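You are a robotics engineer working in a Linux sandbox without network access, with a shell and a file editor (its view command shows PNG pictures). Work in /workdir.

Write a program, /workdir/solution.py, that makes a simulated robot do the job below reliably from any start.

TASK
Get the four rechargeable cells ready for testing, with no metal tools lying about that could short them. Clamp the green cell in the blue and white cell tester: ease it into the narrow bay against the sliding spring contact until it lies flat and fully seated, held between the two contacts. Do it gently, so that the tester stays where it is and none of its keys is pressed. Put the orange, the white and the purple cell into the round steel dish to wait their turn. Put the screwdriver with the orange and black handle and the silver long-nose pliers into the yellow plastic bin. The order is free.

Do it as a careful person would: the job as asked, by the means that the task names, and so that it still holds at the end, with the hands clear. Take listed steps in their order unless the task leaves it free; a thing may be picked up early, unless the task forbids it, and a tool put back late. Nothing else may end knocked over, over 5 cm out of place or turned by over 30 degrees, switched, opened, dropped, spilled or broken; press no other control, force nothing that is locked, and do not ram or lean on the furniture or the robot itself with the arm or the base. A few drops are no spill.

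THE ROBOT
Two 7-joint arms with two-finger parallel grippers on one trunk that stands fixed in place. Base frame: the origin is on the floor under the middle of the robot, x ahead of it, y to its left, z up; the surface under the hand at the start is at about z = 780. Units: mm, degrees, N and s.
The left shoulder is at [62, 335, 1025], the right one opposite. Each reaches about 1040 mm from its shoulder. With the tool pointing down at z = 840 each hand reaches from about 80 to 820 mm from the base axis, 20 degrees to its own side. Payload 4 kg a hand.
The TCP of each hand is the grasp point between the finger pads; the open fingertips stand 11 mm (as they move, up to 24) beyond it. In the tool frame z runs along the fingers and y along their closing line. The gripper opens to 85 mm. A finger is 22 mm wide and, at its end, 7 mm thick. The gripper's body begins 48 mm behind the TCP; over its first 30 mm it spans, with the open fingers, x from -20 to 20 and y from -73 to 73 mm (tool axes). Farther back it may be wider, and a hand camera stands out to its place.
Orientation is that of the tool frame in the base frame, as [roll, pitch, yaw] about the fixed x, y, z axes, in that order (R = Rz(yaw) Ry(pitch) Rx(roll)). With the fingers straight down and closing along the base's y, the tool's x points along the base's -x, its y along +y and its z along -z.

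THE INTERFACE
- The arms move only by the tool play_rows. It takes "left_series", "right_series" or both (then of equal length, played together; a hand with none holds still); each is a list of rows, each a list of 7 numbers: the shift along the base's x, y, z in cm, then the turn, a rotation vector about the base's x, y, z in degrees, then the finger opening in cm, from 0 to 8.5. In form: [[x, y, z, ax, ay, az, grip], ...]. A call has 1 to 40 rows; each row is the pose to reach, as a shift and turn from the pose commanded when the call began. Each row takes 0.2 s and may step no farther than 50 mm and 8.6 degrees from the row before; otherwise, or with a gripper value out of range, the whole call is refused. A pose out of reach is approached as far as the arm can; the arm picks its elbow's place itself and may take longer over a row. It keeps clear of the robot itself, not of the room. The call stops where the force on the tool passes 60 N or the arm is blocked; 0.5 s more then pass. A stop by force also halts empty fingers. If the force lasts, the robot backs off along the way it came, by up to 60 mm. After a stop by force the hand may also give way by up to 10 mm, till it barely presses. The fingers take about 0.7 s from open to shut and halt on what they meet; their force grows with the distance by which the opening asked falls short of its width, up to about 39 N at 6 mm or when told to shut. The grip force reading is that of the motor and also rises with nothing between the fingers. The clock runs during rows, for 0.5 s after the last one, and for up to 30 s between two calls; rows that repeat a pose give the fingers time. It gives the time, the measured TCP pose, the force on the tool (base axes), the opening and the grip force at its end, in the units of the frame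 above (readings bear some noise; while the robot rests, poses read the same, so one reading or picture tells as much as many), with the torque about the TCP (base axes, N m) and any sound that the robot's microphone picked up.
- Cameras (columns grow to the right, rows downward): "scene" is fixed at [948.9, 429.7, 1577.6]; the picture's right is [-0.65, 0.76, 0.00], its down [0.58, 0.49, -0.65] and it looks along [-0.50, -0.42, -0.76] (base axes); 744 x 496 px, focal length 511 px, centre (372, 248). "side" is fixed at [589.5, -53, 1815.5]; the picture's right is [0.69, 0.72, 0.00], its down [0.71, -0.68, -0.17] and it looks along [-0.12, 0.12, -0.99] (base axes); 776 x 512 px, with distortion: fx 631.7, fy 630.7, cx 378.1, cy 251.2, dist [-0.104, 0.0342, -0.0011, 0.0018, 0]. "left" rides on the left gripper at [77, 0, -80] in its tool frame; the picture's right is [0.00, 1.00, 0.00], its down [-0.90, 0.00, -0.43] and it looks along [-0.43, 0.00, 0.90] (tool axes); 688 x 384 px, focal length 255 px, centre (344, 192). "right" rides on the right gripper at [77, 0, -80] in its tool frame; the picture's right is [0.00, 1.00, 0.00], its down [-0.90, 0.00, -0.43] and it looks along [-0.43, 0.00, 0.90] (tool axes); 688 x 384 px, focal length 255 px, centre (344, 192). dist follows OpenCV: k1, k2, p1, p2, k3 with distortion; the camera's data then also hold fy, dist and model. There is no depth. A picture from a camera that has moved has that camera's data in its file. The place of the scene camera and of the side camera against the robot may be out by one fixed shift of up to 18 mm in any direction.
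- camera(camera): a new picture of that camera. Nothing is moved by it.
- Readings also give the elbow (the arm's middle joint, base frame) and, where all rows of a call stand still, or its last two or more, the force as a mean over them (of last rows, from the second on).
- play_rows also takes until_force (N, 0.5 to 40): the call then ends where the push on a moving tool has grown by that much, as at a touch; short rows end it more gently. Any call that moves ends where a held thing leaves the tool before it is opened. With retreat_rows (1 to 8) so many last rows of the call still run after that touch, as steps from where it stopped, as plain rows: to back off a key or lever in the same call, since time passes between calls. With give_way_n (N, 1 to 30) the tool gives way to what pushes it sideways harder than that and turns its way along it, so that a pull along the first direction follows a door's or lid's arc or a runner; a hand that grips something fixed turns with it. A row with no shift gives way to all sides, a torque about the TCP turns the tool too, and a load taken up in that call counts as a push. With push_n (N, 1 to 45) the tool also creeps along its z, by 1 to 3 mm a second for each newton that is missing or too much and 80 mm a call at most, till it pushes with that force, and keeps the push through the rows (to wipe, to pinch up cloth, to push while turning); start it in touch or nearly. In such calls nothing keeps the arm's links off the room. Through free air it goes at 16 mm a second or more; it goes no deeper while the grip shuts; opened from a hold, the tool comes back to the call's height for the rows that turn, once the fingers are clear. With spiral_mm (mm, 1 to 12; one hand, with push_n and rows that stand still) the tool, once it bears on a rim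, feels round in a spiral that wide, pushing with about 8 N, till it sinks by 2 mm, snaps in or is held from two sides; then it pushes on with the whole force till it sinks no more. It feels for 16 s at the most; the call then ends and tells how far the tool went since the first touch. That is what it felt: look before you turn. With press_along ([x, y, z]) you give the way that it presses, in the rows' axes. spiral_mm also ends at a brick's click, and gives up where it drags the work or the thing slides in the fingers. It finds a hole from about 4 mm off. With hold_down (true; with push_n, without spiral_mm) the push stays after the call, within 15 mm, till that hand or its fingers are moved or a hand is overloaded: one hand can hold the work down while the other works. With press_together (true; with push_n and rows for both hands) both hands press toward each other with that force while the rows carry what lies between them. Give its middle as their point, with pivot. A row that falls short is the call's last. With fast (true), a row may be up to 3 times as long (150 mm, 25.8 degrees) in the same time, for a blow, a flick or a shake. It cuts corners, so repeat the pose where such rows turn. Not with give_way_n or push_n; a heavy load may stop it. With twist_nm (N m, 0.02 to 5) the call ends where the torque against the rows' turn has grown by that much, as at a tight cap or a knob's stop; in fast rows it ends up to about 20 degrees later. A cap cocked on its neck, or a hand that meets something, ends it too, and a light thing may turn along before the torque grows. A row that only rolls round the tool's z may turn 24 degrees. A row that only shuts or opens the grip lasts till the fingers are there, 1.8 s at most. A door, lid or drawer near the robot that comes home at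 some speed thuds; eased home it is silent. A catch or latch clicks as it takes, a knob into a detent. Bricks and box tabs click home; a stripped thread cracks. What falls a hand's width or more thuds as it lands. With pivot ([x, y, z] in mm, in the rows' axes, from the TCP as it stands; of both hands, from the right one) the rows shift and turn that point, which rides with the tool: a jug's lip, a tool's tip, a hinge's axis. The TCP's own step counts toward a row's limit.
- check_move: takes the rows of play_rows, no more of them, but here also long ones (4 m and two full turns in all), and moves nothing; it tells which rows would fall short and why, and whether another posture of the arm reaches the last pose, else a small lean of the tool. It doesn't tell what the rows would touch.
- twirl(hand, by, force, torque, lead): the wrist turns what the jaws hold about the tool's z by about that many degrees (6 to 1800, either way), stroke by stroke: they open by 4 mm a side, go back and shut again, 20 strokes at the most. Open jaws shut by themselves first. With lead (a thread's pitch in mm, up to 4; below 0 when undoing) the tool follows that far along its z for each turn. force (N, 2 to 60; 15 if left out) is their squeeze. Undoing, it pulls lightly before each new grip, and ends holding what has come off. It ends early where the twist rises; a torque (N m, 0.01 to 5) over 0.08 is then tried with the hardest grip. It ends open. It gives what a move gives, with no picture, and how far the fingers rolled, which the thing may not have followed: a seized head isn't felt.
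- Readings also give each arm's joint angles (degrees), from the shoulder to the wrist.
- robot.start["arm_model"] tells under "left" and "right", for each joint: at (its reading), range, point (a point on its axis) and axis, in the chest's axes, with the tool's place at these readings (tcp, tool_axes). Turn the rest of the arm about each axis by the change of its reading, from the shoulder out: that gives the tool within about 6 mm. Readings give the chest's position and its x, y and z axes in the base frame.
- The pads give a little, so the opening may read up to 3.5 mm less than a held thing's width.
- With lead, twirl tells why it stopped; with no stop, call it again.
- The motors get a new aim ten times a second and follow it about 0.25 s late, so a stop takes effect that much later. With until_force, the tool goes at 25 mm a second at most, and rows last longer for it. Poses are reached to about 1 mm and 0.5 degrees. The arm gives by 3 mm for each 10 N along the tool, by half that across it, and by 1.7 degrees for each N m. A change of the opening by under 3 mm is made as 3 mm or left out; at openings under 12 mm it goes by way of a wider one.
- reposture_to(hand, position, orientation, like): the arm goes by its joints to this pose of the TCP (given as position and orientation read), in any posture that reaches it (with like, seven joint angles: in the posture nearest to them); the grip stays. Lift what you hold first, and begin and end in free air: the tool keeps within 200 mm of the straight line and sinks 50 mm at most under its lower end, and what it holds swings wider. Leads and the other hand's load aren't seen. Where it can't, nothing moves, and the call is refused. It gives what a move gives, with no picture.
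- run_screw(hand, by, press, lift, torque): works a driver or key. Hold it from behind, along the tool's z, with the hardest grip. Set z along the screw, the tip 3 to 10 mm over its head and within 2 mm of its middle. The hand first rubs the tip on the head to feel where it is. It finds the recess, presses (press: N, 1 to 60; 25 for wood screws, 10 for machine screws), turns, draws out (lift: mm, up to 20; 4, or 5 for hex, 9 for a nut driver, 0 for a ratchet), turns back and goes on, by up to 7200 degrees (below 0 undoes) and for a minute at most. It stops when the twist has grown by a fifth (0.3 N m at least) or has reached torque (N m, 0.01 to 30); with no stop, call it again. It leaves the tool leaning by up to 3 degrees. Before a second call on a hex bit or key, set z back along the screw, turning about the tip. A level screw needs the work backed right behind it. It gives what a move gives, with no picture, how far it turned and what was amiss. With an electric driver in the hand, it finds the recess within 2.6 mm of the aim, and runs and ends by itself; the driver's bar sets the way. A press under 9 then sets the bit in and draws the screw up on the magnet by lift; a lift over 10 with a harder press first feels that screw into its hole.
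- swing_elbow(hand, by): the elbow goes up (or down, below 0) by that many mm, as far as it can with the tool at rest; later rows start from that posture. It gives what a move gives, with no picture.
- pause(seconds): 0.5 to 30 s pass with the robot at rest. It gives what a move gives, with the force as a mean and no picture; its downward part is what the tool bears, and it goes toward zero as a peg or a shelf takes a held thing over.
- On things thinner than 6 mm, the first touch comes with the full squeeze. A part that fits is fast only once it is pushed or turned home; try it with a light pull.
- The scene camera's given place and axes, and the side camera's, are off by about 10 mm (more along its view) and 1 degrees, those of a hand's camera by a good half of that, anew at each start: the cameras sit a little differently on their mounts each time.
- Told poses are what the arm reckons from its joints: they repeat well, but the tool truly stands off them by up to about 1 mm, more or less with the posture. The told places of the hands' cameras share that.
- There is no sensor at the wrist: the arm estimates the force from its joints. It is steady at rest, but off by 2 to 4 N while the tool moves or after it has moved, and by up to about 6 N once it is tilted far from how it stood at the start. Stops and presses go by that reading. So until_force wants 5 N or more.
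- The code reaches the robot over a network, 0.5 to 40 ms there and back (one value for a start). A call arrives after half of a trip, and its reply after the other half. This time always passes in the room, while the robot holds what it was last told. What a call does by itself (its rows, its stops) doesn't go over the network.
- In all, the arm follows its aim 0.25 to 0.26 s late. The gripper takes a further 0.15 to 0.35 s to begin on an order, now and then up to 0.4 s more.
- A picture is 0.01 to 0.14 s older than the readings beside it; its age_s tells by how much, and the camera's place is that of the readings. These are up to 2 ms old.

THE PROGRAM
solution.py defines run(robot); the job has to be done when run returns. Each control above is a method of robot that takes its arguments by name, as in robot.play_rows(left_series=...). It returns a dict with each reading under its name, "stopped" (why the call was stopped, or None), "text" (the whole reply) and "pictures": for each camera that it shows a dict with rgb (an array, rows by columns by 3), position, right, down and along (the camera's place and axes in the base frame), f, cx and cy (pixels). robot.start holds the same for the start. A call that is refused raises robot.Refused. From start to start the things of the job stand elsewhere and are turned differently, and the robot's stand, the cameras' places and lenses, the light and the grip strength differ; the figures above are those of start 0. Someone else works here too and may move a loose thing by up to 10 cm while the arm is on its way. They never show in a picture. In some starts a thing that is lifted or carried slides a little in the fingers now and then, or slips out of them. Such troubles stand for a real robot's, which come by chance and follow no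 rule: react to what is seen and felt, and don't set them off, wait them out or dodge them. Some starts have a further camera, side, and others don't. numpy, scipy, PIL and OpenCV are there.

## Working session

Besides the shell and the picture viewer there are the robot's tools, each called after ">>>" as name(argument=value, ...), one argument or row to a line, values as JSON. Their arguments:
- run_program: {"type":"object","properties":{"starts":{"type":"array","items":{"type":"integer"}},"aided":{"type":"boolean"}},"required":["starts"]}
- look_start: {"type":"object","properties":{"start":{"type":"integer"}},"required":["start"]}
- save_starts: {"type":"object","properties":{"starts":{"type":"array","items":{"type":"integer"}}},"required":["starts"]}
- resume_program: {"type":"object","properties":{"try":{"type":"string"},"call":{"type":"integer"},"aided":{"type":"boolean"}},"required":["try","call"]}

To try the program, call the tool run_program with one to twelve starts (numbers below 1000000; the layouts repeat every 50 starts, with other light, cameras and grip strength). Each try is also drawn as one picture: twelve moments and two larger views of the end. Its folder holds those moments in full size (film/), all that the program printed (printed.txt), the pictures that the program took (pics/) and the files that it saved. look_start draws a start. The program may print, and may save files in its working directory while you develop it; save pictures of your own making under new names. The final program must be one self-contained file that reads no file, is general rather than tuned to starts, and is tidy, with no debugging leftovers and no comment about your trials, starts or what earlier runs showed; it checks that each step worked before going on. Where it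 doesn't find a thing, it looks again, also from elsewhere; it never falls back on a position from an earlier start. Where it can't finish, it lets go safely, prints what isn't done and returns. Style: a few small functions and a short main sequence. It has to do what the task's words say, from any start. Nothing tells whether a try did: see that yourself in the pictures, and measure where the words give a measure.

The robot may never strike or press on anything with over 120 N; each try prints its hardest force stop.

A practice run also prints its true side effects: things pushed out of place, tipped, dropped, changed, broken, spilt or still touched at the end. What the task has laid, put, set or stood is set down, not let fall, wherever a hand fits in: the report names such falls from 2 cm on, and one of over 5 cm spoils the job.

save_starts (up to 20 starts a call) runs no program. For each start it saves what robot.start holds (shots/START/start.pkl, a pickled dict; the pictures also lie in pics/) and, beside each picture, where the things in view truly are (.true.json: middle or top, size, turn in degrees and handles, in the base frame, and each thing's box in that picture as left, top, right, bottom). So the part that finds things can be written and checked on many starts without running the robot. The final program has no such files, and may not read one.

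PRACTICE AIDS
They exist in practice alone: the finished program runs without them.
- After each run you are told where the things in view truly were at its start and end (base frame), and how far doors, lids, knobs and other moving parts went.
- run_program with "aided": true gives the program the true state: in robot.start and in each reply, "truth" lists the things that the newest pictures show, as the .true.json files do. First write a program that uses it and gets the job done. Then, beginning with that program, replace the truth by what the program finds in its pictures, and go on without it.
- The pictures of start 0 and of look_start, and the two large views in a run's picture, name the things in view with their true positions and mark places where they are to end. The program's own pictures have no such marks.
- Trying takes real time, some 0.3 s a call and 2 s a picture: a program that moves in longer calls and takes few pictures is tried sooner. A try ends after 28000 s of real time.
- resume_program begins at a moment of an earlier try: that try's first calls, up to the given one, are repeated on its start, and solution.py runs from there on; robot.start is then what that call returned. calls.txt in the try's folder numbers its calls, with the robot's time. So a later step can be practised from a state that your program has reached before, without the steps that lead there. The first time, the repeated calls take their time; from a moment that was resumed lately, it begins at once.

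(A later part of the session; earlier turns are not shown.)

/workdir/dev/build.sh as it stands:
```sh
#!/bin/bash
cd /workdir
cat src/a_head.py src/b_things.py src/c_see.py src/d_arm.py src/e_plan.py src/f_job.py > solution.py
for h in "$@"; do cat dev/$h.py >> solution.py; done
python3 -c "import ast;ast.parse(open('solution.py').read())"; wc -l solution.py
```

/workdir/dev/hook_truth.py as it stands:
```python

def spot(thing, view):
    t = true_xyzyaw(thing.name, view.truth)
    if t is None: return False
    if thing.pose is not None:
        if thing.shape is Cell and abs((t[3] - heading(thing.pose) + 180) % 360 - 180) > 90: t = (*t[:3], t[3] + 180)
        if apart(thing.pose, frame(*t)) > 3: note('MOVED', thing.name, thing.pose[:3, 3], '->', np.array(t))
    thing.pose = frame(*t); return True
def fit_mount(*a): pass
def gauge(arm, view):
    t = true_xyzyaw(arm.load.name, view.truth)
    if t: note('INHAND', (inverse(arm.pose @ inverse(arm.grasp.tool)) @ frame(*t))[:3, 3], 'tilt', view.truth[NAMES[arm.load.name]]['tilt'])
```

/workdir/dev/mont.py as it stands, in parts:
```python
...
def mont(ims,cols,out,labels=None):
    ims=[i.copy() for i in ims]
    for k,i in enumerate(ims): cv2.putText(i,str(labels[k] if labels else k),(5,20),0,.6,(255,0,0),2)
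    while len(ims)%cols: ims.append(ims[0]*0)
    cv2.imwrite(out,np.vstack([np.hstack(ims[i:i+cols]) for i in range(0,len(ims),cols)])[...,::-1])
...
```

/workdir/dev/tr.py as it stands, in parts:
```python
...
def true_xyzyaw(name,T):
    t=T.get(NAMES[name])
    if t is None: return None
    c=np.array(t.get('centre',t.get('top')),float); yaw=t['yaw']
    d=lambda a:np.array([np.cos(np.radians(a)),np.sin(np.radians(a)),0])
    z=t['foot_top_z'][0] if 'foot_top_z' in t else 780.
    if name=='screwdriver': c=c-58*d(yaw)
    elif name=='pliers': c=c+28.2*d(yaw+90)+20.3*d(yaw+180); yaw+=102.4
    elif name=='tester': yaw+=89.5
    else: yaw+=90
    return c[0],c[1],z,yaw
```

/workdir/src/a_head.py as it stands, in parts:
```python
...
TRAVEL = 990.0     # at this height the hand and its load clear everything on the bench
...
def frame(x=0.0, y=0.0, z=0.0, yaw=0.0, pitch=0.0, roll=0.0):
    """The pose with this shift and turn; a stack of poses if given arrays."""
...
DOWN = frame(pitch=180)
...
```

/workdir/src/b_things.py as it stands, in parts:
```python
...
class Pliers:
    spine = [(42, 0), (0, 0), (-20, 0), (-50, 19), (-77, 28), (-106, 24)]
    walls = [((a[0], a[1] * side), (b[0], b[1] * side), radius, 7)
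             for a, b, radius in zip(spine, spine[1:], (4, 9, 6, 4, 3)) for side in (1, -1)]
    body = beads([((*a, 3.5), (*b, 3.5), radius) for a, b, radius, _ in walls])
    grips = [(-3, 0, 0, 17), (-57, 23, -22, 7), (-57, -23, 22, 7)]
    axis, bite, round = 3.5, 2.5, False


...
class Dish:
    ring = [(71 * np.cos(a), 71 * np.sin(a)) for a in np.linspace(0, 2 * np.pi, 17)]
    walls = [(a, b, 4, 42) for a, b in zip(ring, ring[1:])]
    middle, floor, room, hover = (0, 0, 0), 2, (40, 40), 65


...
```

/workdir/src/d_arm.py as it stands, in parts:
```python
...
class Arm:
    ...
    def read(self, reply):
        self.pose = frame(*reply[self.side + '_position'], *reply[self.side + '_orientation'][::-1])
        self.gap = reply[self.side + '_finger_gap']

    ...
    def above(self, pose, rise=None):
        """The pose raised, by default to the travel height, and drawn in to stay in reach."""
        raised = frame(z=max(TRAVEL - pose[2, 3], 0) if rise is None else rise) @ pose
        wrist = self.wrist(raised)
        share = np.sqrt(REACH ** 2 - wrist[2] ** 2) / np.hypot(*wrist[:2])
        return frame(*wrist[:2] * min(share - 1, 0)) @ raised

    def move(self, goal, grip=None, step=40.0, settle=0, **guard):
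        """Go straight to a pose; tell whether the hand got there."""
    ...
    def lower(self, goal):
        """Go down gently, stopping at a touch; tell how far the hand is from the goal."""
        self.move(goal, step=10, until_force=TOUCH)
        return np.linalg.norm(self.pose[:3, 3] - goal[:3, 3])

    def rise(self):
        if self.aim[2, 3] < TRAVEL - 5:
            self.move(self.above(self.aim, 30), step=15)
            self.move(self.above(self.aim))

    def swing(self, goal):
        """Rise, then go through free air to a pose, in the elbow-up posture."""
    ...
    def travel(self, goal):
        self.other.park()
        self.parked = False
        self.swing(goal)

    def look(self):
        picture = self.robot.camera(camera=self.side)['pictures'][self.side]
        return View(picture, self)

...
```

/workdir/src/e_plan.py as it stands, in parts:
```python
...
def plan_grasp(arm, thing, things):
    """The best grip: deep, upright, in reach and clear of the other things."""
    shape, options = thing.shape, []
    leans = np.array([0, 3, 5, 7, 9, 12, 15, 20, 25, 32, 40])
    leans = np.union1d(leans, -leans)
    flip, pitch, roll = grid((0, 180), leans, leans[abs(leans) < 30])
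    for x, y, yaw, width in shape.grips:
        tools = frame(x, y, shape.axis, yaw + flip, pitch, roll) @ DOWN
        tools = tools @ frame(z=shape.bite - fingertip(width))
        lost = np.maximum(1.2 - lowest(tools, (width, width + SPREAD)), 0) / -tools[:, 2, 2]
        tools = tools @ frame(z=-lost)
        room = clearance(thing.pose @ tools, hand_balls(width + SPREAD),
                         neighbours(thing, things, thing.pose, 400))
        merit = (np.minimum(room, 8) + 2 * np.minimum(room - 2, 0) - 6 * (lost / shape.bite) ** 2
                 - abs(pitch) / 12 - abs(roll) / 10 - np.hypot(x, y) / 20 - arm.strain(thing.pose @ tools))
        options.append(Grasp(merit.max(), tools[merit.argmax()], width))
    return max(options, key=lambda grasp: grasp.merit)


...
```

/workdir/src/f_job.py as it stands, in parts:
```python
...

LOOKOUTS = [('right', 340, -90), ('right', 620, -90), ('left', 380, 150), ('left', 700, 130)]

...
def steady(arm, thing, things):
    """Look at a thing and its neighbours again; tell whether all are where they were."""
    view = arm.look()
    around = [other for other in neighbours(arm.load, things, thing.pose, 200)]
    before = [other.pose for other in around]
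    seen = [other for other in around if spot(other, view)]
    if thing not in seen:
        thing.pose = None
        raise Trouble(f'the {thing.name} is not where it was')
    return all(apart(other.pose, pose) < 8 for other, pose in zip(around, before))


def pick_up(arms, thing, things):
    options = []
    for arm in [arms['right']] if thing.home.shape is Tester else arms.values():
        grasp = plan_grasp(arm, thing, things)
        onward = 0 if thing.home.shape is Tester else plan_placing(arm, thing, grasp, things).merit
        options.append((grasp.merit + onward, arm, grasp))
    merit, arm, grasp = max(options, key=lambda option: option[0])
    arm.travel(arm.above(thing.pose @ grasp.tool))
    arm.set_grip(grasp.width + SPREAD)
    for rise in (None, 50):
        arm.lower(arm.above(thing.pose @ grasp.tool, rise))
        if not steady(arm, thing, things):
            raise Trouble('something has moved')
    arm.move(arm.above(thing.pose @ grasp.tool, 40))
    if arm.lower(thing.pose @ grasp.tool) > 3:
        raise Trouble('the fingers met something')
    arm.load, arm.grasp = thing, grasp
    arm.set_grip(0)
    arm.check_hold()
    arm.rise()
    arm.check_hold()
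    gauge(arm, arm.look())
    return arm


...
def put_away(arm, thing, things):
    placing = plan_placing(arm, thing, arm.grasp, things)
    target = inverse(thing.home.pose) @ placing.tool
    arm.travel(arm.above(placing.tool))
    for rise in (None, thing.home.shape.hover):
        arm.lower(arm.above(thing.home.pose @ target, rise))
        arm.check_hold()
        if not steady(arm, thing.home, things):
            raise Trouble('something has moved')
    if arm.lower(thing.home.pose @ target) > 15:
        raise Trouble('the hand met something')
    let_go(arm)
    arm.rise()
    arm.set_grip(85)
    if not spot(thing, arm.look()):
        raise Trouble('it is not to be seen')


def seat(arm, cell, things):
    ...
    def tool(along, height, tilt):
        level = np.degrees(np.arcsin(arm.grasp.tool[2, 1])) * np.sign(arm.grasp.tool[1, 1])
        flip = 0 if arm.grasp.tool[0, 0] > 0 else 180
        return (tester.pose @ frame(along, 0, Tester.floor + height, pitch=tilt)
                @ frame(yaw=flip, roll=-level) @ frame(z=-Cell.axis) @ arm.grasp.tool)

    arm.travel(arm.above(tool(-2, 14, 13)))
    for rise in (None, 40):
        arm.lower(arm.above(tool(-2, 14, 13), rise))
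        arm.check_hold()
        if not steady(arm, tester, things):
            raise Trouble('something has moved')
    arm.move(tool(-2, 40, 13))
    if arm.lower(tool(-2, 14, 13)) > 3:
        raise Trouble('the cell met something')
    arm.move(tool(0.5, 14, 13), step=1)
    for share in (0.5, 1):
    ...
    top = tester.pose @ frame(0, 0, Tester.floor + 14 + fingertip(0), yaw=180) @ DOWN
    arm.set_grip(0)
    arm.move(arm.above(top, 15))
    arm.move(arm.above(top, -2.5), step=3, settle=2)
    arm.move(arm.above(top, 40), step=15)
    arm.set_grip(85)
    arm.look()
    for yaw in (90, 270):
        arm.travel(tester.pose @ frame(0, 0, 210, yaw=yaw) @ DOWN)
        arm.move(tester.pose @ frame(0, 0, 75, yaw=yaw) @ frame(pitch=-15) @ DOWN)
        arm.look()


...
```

View /workdir/runs/010_start0/film.png

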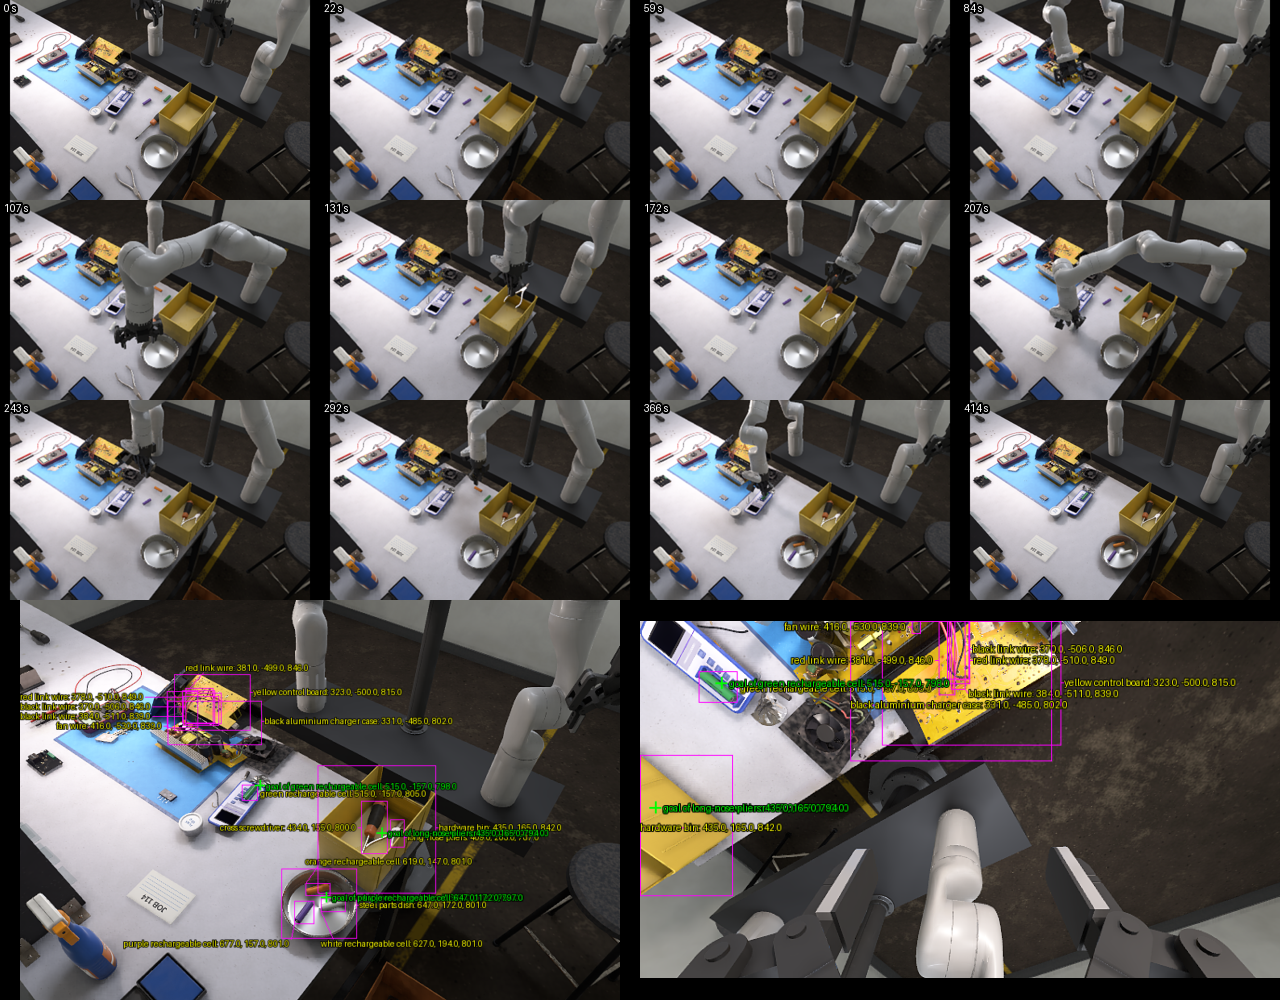

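```bash
cd /workdir; sed -n '/JOB pliers/,/JOB screw/p' runs/010_start28/log.txt | cut -c1-150; sed -n '/JOB green/,/survey/p' runs/010_start28/log.txt | cut -c1-150 | head -32
cat > dev/logs.py <<'EOF'
import pickle,glob,cv2,os
import numpy as np
def load(run):
    L=pickle.load(open(run+'/log.pkl','rb')); F=sorted(f for f in glob.glob(run+'/pics/*.png') if not os.path.basename(f).startswith('000') and ('left' in f or 'right' in f))
    F.sort(key=lambda f:int(os.path.basename(f).split('_')[0]))
    assert len(F)==len(L),(len(F),len(L))
    for e,f in zip(L,F): e['file']=f
    return L
def rgb(e): return cv2.imread(e['file'])[...,::-1].copy()
if __name__=='__main__':
    import sys; from mont import mont
    L=load(sys.argv[1]); idx=eval(sys.argv[2])
    mont([rgb(L[i]) for i in idx],int(sys.argv[3]) if len(sys.argv)>3 else 3,'/workdir/view/a.jpg',list(idx))
EOF
python3 dev/logs.py runs/010_start0 "[0,1,2,3,4,5,8,9,12,13,14,15]"
```

```text
JOB pliers
   93.3 right park/swing/rise/move [ 602.1 -236.2 1012.7] gap 85.1 F [ 0.8  0.9 -2.2] j7 137.8  
   94.0 right park/swing/rise/move [ 602.  -236.2 1012.5] gap 85.1 F [ 0.5  0.8 -2.3] j7 137.8  
   101.4 right pick_up/travel/park/swing [ 250.3 -450.1 1150.1] gap 85.1 F [ 0.2  0.5 -1.5] j7 5.0  
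   105.8 left transfer/pick_up/travel/swing [767.7 131.9 989.6] gap 85.1 F [-1.   1.   0.3] j7 77.7  
   107.9 left transfer/pick_up/set_grip/move [767.5 131.9 990.1] gap 33.1 F [-0.8  0.1  0.3] j7 77.7  
   108.7 left transfer/pick_up/lower/move [767.5 131.9 990.2] gap 33.1 F [-0.8  0.2  0.3] j7 77.7  
LOOK 12 transfer/transfer/pick_up/steady
   114.7 left transfer/pick_up/lower/move [804.3 120.3 858.6] gap 33.1 F [ 0.2 -0.1  1.6] j7 77.0  
LOOK 13 transfer/transfer/pick_up/steady
   115.5 left transfer/transfer/pick_up/move [805.7 120.3 848.4] gap 33.1 F [ 0.1 -0.6  1.3] j7 76.9  
   117.6 left transfer/pick_up/lower/move [811.3 118.3 808.4] gap 33.1 F [-0.4 -0.2  1.9] j7 76.8  
   119.6 left transfer/pick_up/set_grip/move [811.4 118.3 808.4] gap 0.0 F [-0.3 -0.2  2. ] j7 76.8  
PRINT pliers: it is not in the fingers
   121.5 left transfer/transfer/set_grip/move [811.4 118.3 808.4] gap 32.8 F [-0.3 -0.2  2. ] j7 76.8  
   122.8 left transfer/transfer/rise/move [807.6 118.7 838.6] gap 32.8 F [-1.1 -0.3 -0.2] j7 76.7  
   124.2 left transfer/transfer/rise/move [767.9 131.9 989.9] gap 32.8 F [-1.8  0.3  0.5] j7 77.8  
   128.6 left overlook/travel/park/swing [ 249.9  450.3 1149.9] gap 32.8 F [-1.3  0.3  0.9] j7 4.9  
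   132.6 right survey/overlook/travel/swing [ 299.4 -125.2 1062.8] gap 85.1 F [ 0.2 -0.6 -0.9] j7 3.4  
LOOK 14 transfer/transfer/survey/overlook
   135.0 right survey/overlook/travel/swing [ 571.6 -111.5 1062.6] gap 85.1 F [ 1.1 -1.6 -1.2] j7 -0.5  
LOOK 15 transfer/transfer/survey/overlook
   138.5 right overlook/travel/park/swing [ 249.8 -450.1 1150.1] gap 85.1 F [ 1.   2.4 -2. ] j7 5.3  
   141.7 left survey/overlook/travel/swing [ 333.3  176.5 1063.1] gap 32.8 F [-0.5  0.9  0.7] j7 5.2  
LOOK 16 transfer/transfer/survey/overlook
   144.8 left survey/overlook/travel/swing [ 649.   146.5 1062.5] gap 32.8 F [-0.7  0.4  0.4] j7 6.5  
LOOK 17 transfer/transfer/survey/overlook
   149.7 left transfer/pick_up/travel/swing [735.3  78.5 989.7] gap 32.8 F [-0.1  0.   1.4] j7 45.5  
   151.4 left transfer/pick_up/set_grip/move [735.3  78.6 990. ] gap 22.9 F [ 0.2 -0.1  0.8] j7 45.5  
   152.2 left transfer/pick_up/lower/move [735.3  78.6 990.1] gap 22.9 F [ 0.1 -0.1  0.7] j7 45.5  
LOOK 18 transfer/transfer/pick_up/steady
   158.4 left transfer/pick_up/lower/move [772.8  67.4 855.9] gap 22.9 F [-0.4 -0.1  0.9] j7 46.9  
LOOK 19 transfer/transfer/pick_up/steady
   159.2 left transfer/transfer/pick_up/move [774.3  66.3 847. ] gap 22.9 F [-0.1  0.6  1.1] j7 46.9  
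   161.3 left transfer/pick_up/lower/move [777.6  65.6 806.9] gap 22.9 F [-0.1  0.2  1.2] j7 47.8  
   163.2 left transfer/pick_up/set_grip/move [777.6  65.5 807.2] gap 6.5 F [ 0.1 -0.4  1. ] j7 47.8  
   164.4 left transfer/pick_up/rise/move [776.6  66.4 837.4] gap 6.5 F [ 0.9  0.3 -0.9] j7 46.9  
   165.7 left transfer/pick_up/rise/move [735.7  78.8 989.5] gap 6.5 F [ 0.5  0.6 -0.8] j7 45.0  
LOOK 20 run/transfer/transfer/pick_up
INHAND [ 0.1 -2.5 -2.9] tilt 2
   170.1 left transfer/put_away/travel/swing [400.8  85.1 989.9] gap 6.5 F [ 0.9 -0.3 -0.6] j7 106.7  
   170.9 left transfer/put_away/lower/move [400.7  85.  989.6] gap 6.5 F [-0.5  1.2 -1. ] j7 106.2  
LOOK 21 transfer/transfer/put_away/steady
   173.4 left transfer/put_away/lower/move [400.4  84.6 940.7] gap 6.5 F [-0.1 -0.3 -1.2] j7 107.3  
LOOK 22 transfer/transfer/put_away/steady
   179.2 left transfer/put_away/lower/move [400.7  84.9 811.8] gap 6.5 F [1.3 0.3 1. ] j7 109.6  
   180.9 left put_away/let_go/set_grip/move [400.9  84.9 810.5] gap 14.8 F [ 1.  -0.2  1.1] j7 110.1  
   182.1 left transfer/put_away/rise/move [401.3  84.8 841.5] gap 14.8 F [-0.6  0.6 -0.5] j7 109.1  
   183.6 left transfer/put_away/rise/move [401.1  84.9 990.7] gap 14.8 F [0.2 0.4 0.5] j7 105.9  
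   185.7 left transfer/put_away/set_grip/move [401.1  84.9 990.6] gap 85.1 F [0.1 0.4 0.5] j7 105.9  
LOOK 23 run/transfer/transfer/put_away
JOB screwdriver
JOB green cell
   390.3 left pick_up/travel/park/swing [ 250.2  450.1 1149.5] gap 85.1 F [0.8 0.2 0.3] j7 4.1  
   397.0 right transfer/pick_up/travel/swing [367.  -58.  990.3] gap 85.1 F [-0.5  0.7 -1.6] j7 -115.7  
   399.0 right transfer/pick_up/set_grip/move [367.1 -58.2 990.3] gap 30.4 F [-0.3  0.6 -1.6] j7 -115.7  
   399.7 right transfer/pick_up/lower/move [367.1 -58.1 990.3] gap 30.4 F [-0.3  0.6 -1.4] j7 -115.6  
LOOK 48 transfer/transfer/pick_up/steady
   405.6 right transfer/pick_up/lower/move [366.5 -57.8 856.8] gap 30.4 F [ 0.8  1.1 -1.5] j7 -118.3  
LOOK 49 transfer/transfer/pick_up/steady
   406.4 right transfer/transfer/pick_up/move [366.9 -57.7 847.6] gap 30.4 F [-0.1  0.9 -0.8] j7 -118.5  
   408.5 right transfer/pick_up/lower/move [367.1 -58.3 807.7] gap 30.4 F [-0.8  0.3 -0.3] j7 -119.2  
   410.3 right transfer/pick_up/set_grip/move [367.  -58.3 807.7] gap 14.4 F [-0.8  0.3 -0.2] j7 -119.2  
   411.4 right transfer/pick_up/rise/move [366.9 -58.  837.7] gap 14.4 F [-0.6  1.2 -2.3] j7 -118.2  
   412.8 right transfer/pick_up/rise/move [366.6 -57.7 990.2] gap 14.0 F [ 1.8 -0.4 -4.9] j7 -114.7  
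LOOK 50 run/transfer/transfer/pick_up
INHAND [-0.4 -0.3 -0.7] tilt 1
   419.1 right transfer/seat/travel/swing [ 516.7 -206.1  989.9] gap 14.0 F [-0.8  2.1 -0.7] j7 -4.2  
   419.9 right transfer/seat/lower/move [ 516.6 -206.1  990. ] gap 14.0 F [-0.7  2.1 -0.7] j7 -4.2  
LOOK 51 transfer/transfer/seat/steady
   425.2 right transfer/seat/lower/move [ 516.1 -205.9  871.6] gap 14.0 F [ 0.3  1.2 -3.2] j7 -3.5  
LOOK 52 transfer/transfer/seat/steady
   426.0 right transfer/transfer/seat/move [ 516.1 -206.4  858.1] gap 14.0 F [ 0.1  1.9 -3.6] j7 -3.4  
   427.5 right transfer/seat/lower/move [ 516.5 -206.5  832.2] gap 14.0 F [ 0.1  1.5 -4.6] j7 -3.4  
   428.7 right transfer/transfer/seat/move [ 518.6 -205.7  831.8] gap 14.0 F [ 0.5  1.7 -3.9] j7 -3.5  
   430.0 right transfer/transfer/seat/move [ 516.8 -206.2  830.1] gap 14.0 F [ 0.8 -0.7 -2.6] j7 -4.0  
   431.6 right transfer/transfer/seat/move [ 515.5 -207.   828.6] gap 14.0 F [ 1.8  1.3 -1.8] j7 -4.3  
   433.3 right seat/let_go/set_grip/move [ 515.5 -207.   828.7] gap 22.0 F [ 1.9  1.4 -1. ] j7 -4.3  
   434.4 right transfer/transfer/seat/move [ 515.1 -206.9  852.9] gap 22.0 F [ 0.8  0.3 -0.2] j7 -4.3  
LOOK 53 run/transfer/transfer/seat
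   436.4 right transfer/seat/set_grip/move [ 515.1 -206.9  853. ] gap 0.0 F [ 0.9  0.3 -0.2] j7 -4.3  
   437.2 right transfer/transfer/seat/move [ 513.7 -207.1  850.9] gap 0.0 F [ 2.   0.2 -0.1] j7 -4.4  
   439.3 right transfer/transfer/seat/move [ 514.  -206.9  835.3] gap 0.0 F [0.9 0.6 3.6] j7 -4.4  
   440.4 right transfer/transfer/seat/move [ 514.4 -207.   876.7] gap 0.0 F [ 0.7  2.1 -2. ] j7 -4.3  
```

View /workdir/view/a.jpg

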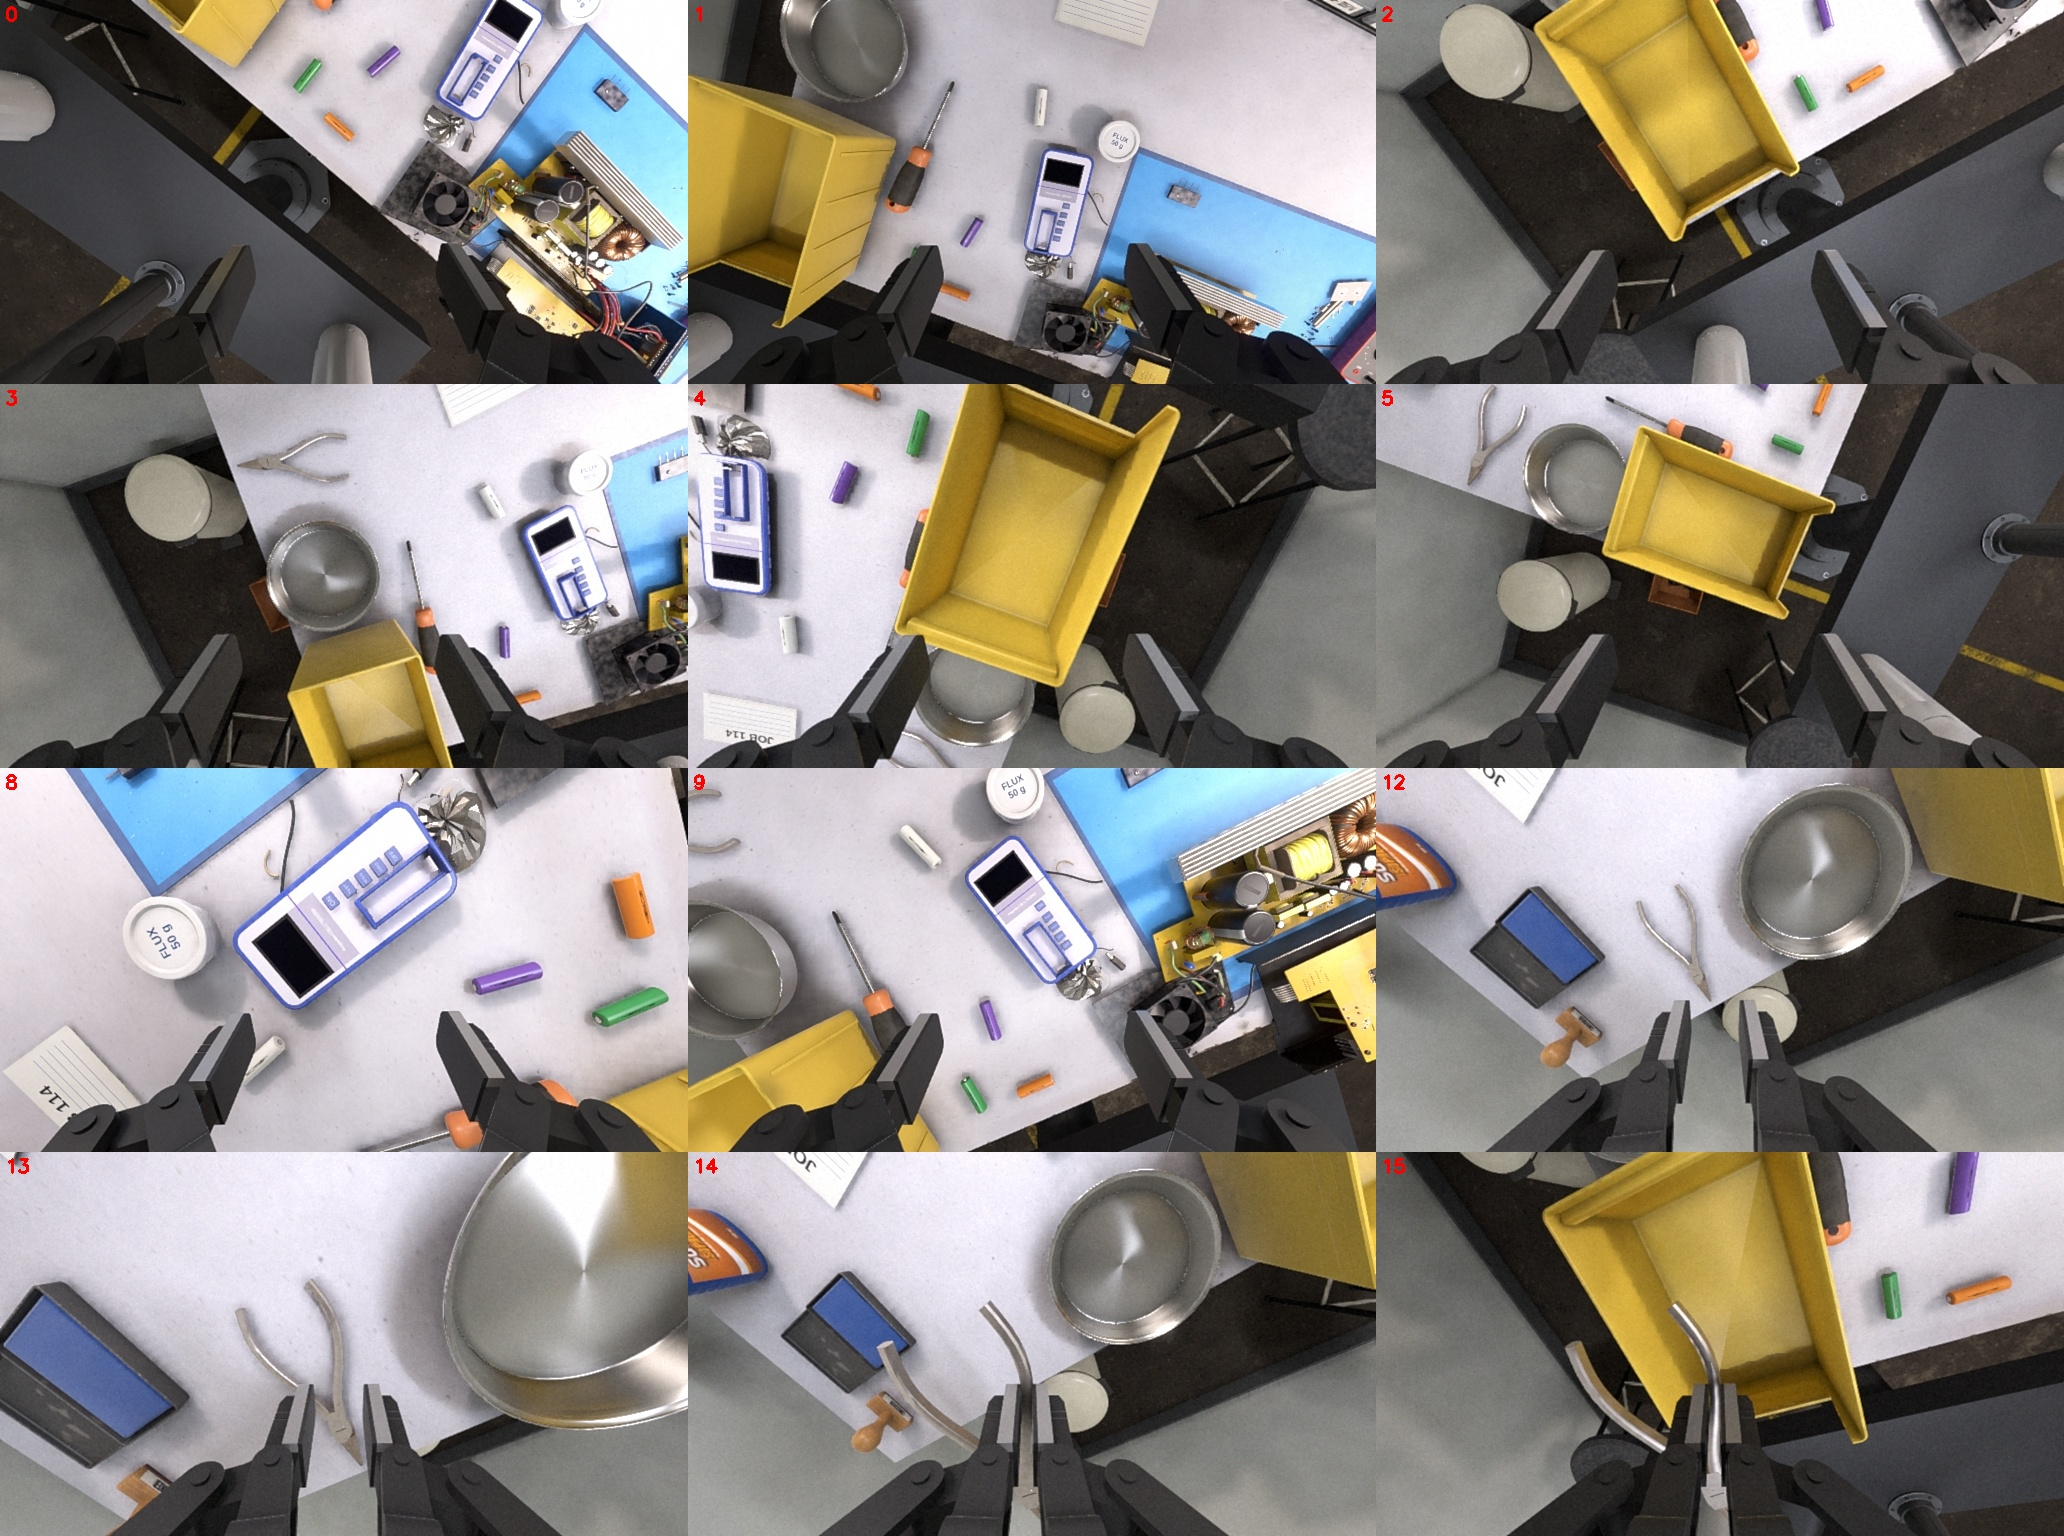

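```bash
cd /workdir; python3 dev/logs.py runs/010_start0 "[17,19,21,23,25,27,40,41,43,44,46,47,48,49,50]"
```

```text
(no output)
```

View /workdir/view/a.jpg

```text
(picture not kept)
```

```bash
cd /workdir; python3 - <<'EOF'
def sub(p,a,b):
    s=open(p).read(); assert a in s,(p,a); open(p,'w').write(s.replace(a,b))
sub('src/b_things.py',"(0, 0, 0), 2, (40, 40), 65","(0, 0, 0), 14, (40, 40), 50")
sub('src/b_things.py',"grips = [(-3, 0, 0, 17), (-57, 23, -22, 7), (-57, -23, 22, 7)]","grips = [(-3, 0, 0, 17), (-57, 22.6, -22, 7), (-57, -22.6, 22, 7), (-76, 28, -8, 6), (-76, -28, 8, 6)]")
sub('src/e_plan.py',"6 * (lost / shape.bite) ** 2","10 * (lost / shape.bite) ** 2")
sub('src/d_arm.py',"""        if self.aim[2, 3] < TRAVEL - 5:
            self.move(self.above(self.aim, 30), step=15)
            self.move(self.above(self.aim))
""","""        if self.aim[2, 3] < TRAVEL - 100:
            self.move(self.above(self.aim, 30), step=15)
        if self.aim[2, 3] < TRAVEL - 10:
            self.move(self.above(self.aim))
""")
sub('src/d_arm.py',"""        self.parked = False
        self.swing(goal)
""","""        self.parked = False
        self.swing(self.above(goal))
        if goal[2, 3] < TRAVEL - 5:
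            self.lower(goal)
""")
sub('src/f_job.py',"('right', 340, -90), ('right', 620, -90), ('left', 380, 150), ('left', 700, 130)","('right', 370, -70), ('right', 630, -80), ('left', 390, 150), ('left', 720, 110)")
sub('src/f_job.py',"""        arm.travel(tester.pose @ frame(0, 0, 210, yaw=yaw) @ DOWN)
        arm.move(tester.pose @ frame(0, 0, 75, yaw=yaw) @ frame(pitch=-15) @ DOWN)
""","""        arm.travel(tester.pose @ frame(0, 0, 75, yaw=yaw) @ frame(pitch=-10) @ DOWN)
""")
sub('src/f_job.py',"""        arm.lower(arm.above(thing.pose @ grasp.tool, rise))""","""        if rise: arm.lower(arm.above(thing.pose @ grasp.tool, rise))""")
sub('src/f_job.py',"""        arm.lower(arm.above(thing.home.pose @ target, rise))""","""        if rise: arm.lower(arm.above(thing.home.pose @ target, rise))""")
sub('src/f_job.py',"""        arm.lower(arm.above(tool(-2, 14, 13), rise))""","""        if rise: arm.lower(arm.above(tool(-2, 14, 13), rise))""")
sub('src/f_job.py',"""    view = arm.look()
    around""","""    view = arm.look()
    if arm.load: gauge(arm, view)
    around""")
sub('dev/tr.py',"z=t['foot_top_z'][0] if 'foot_top_z' in t else 780.","z=c[2]-{'screwdriver':15,'pliers':3.5,'dish':21,'bin':62,'tester':18}.get(name,7)")
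sub('dev/hook_truth.py',"> 3: note","> 6: note")
EOF
dev/build.sh hook_log tr hook_truth
```

```text
564 solution.py
```

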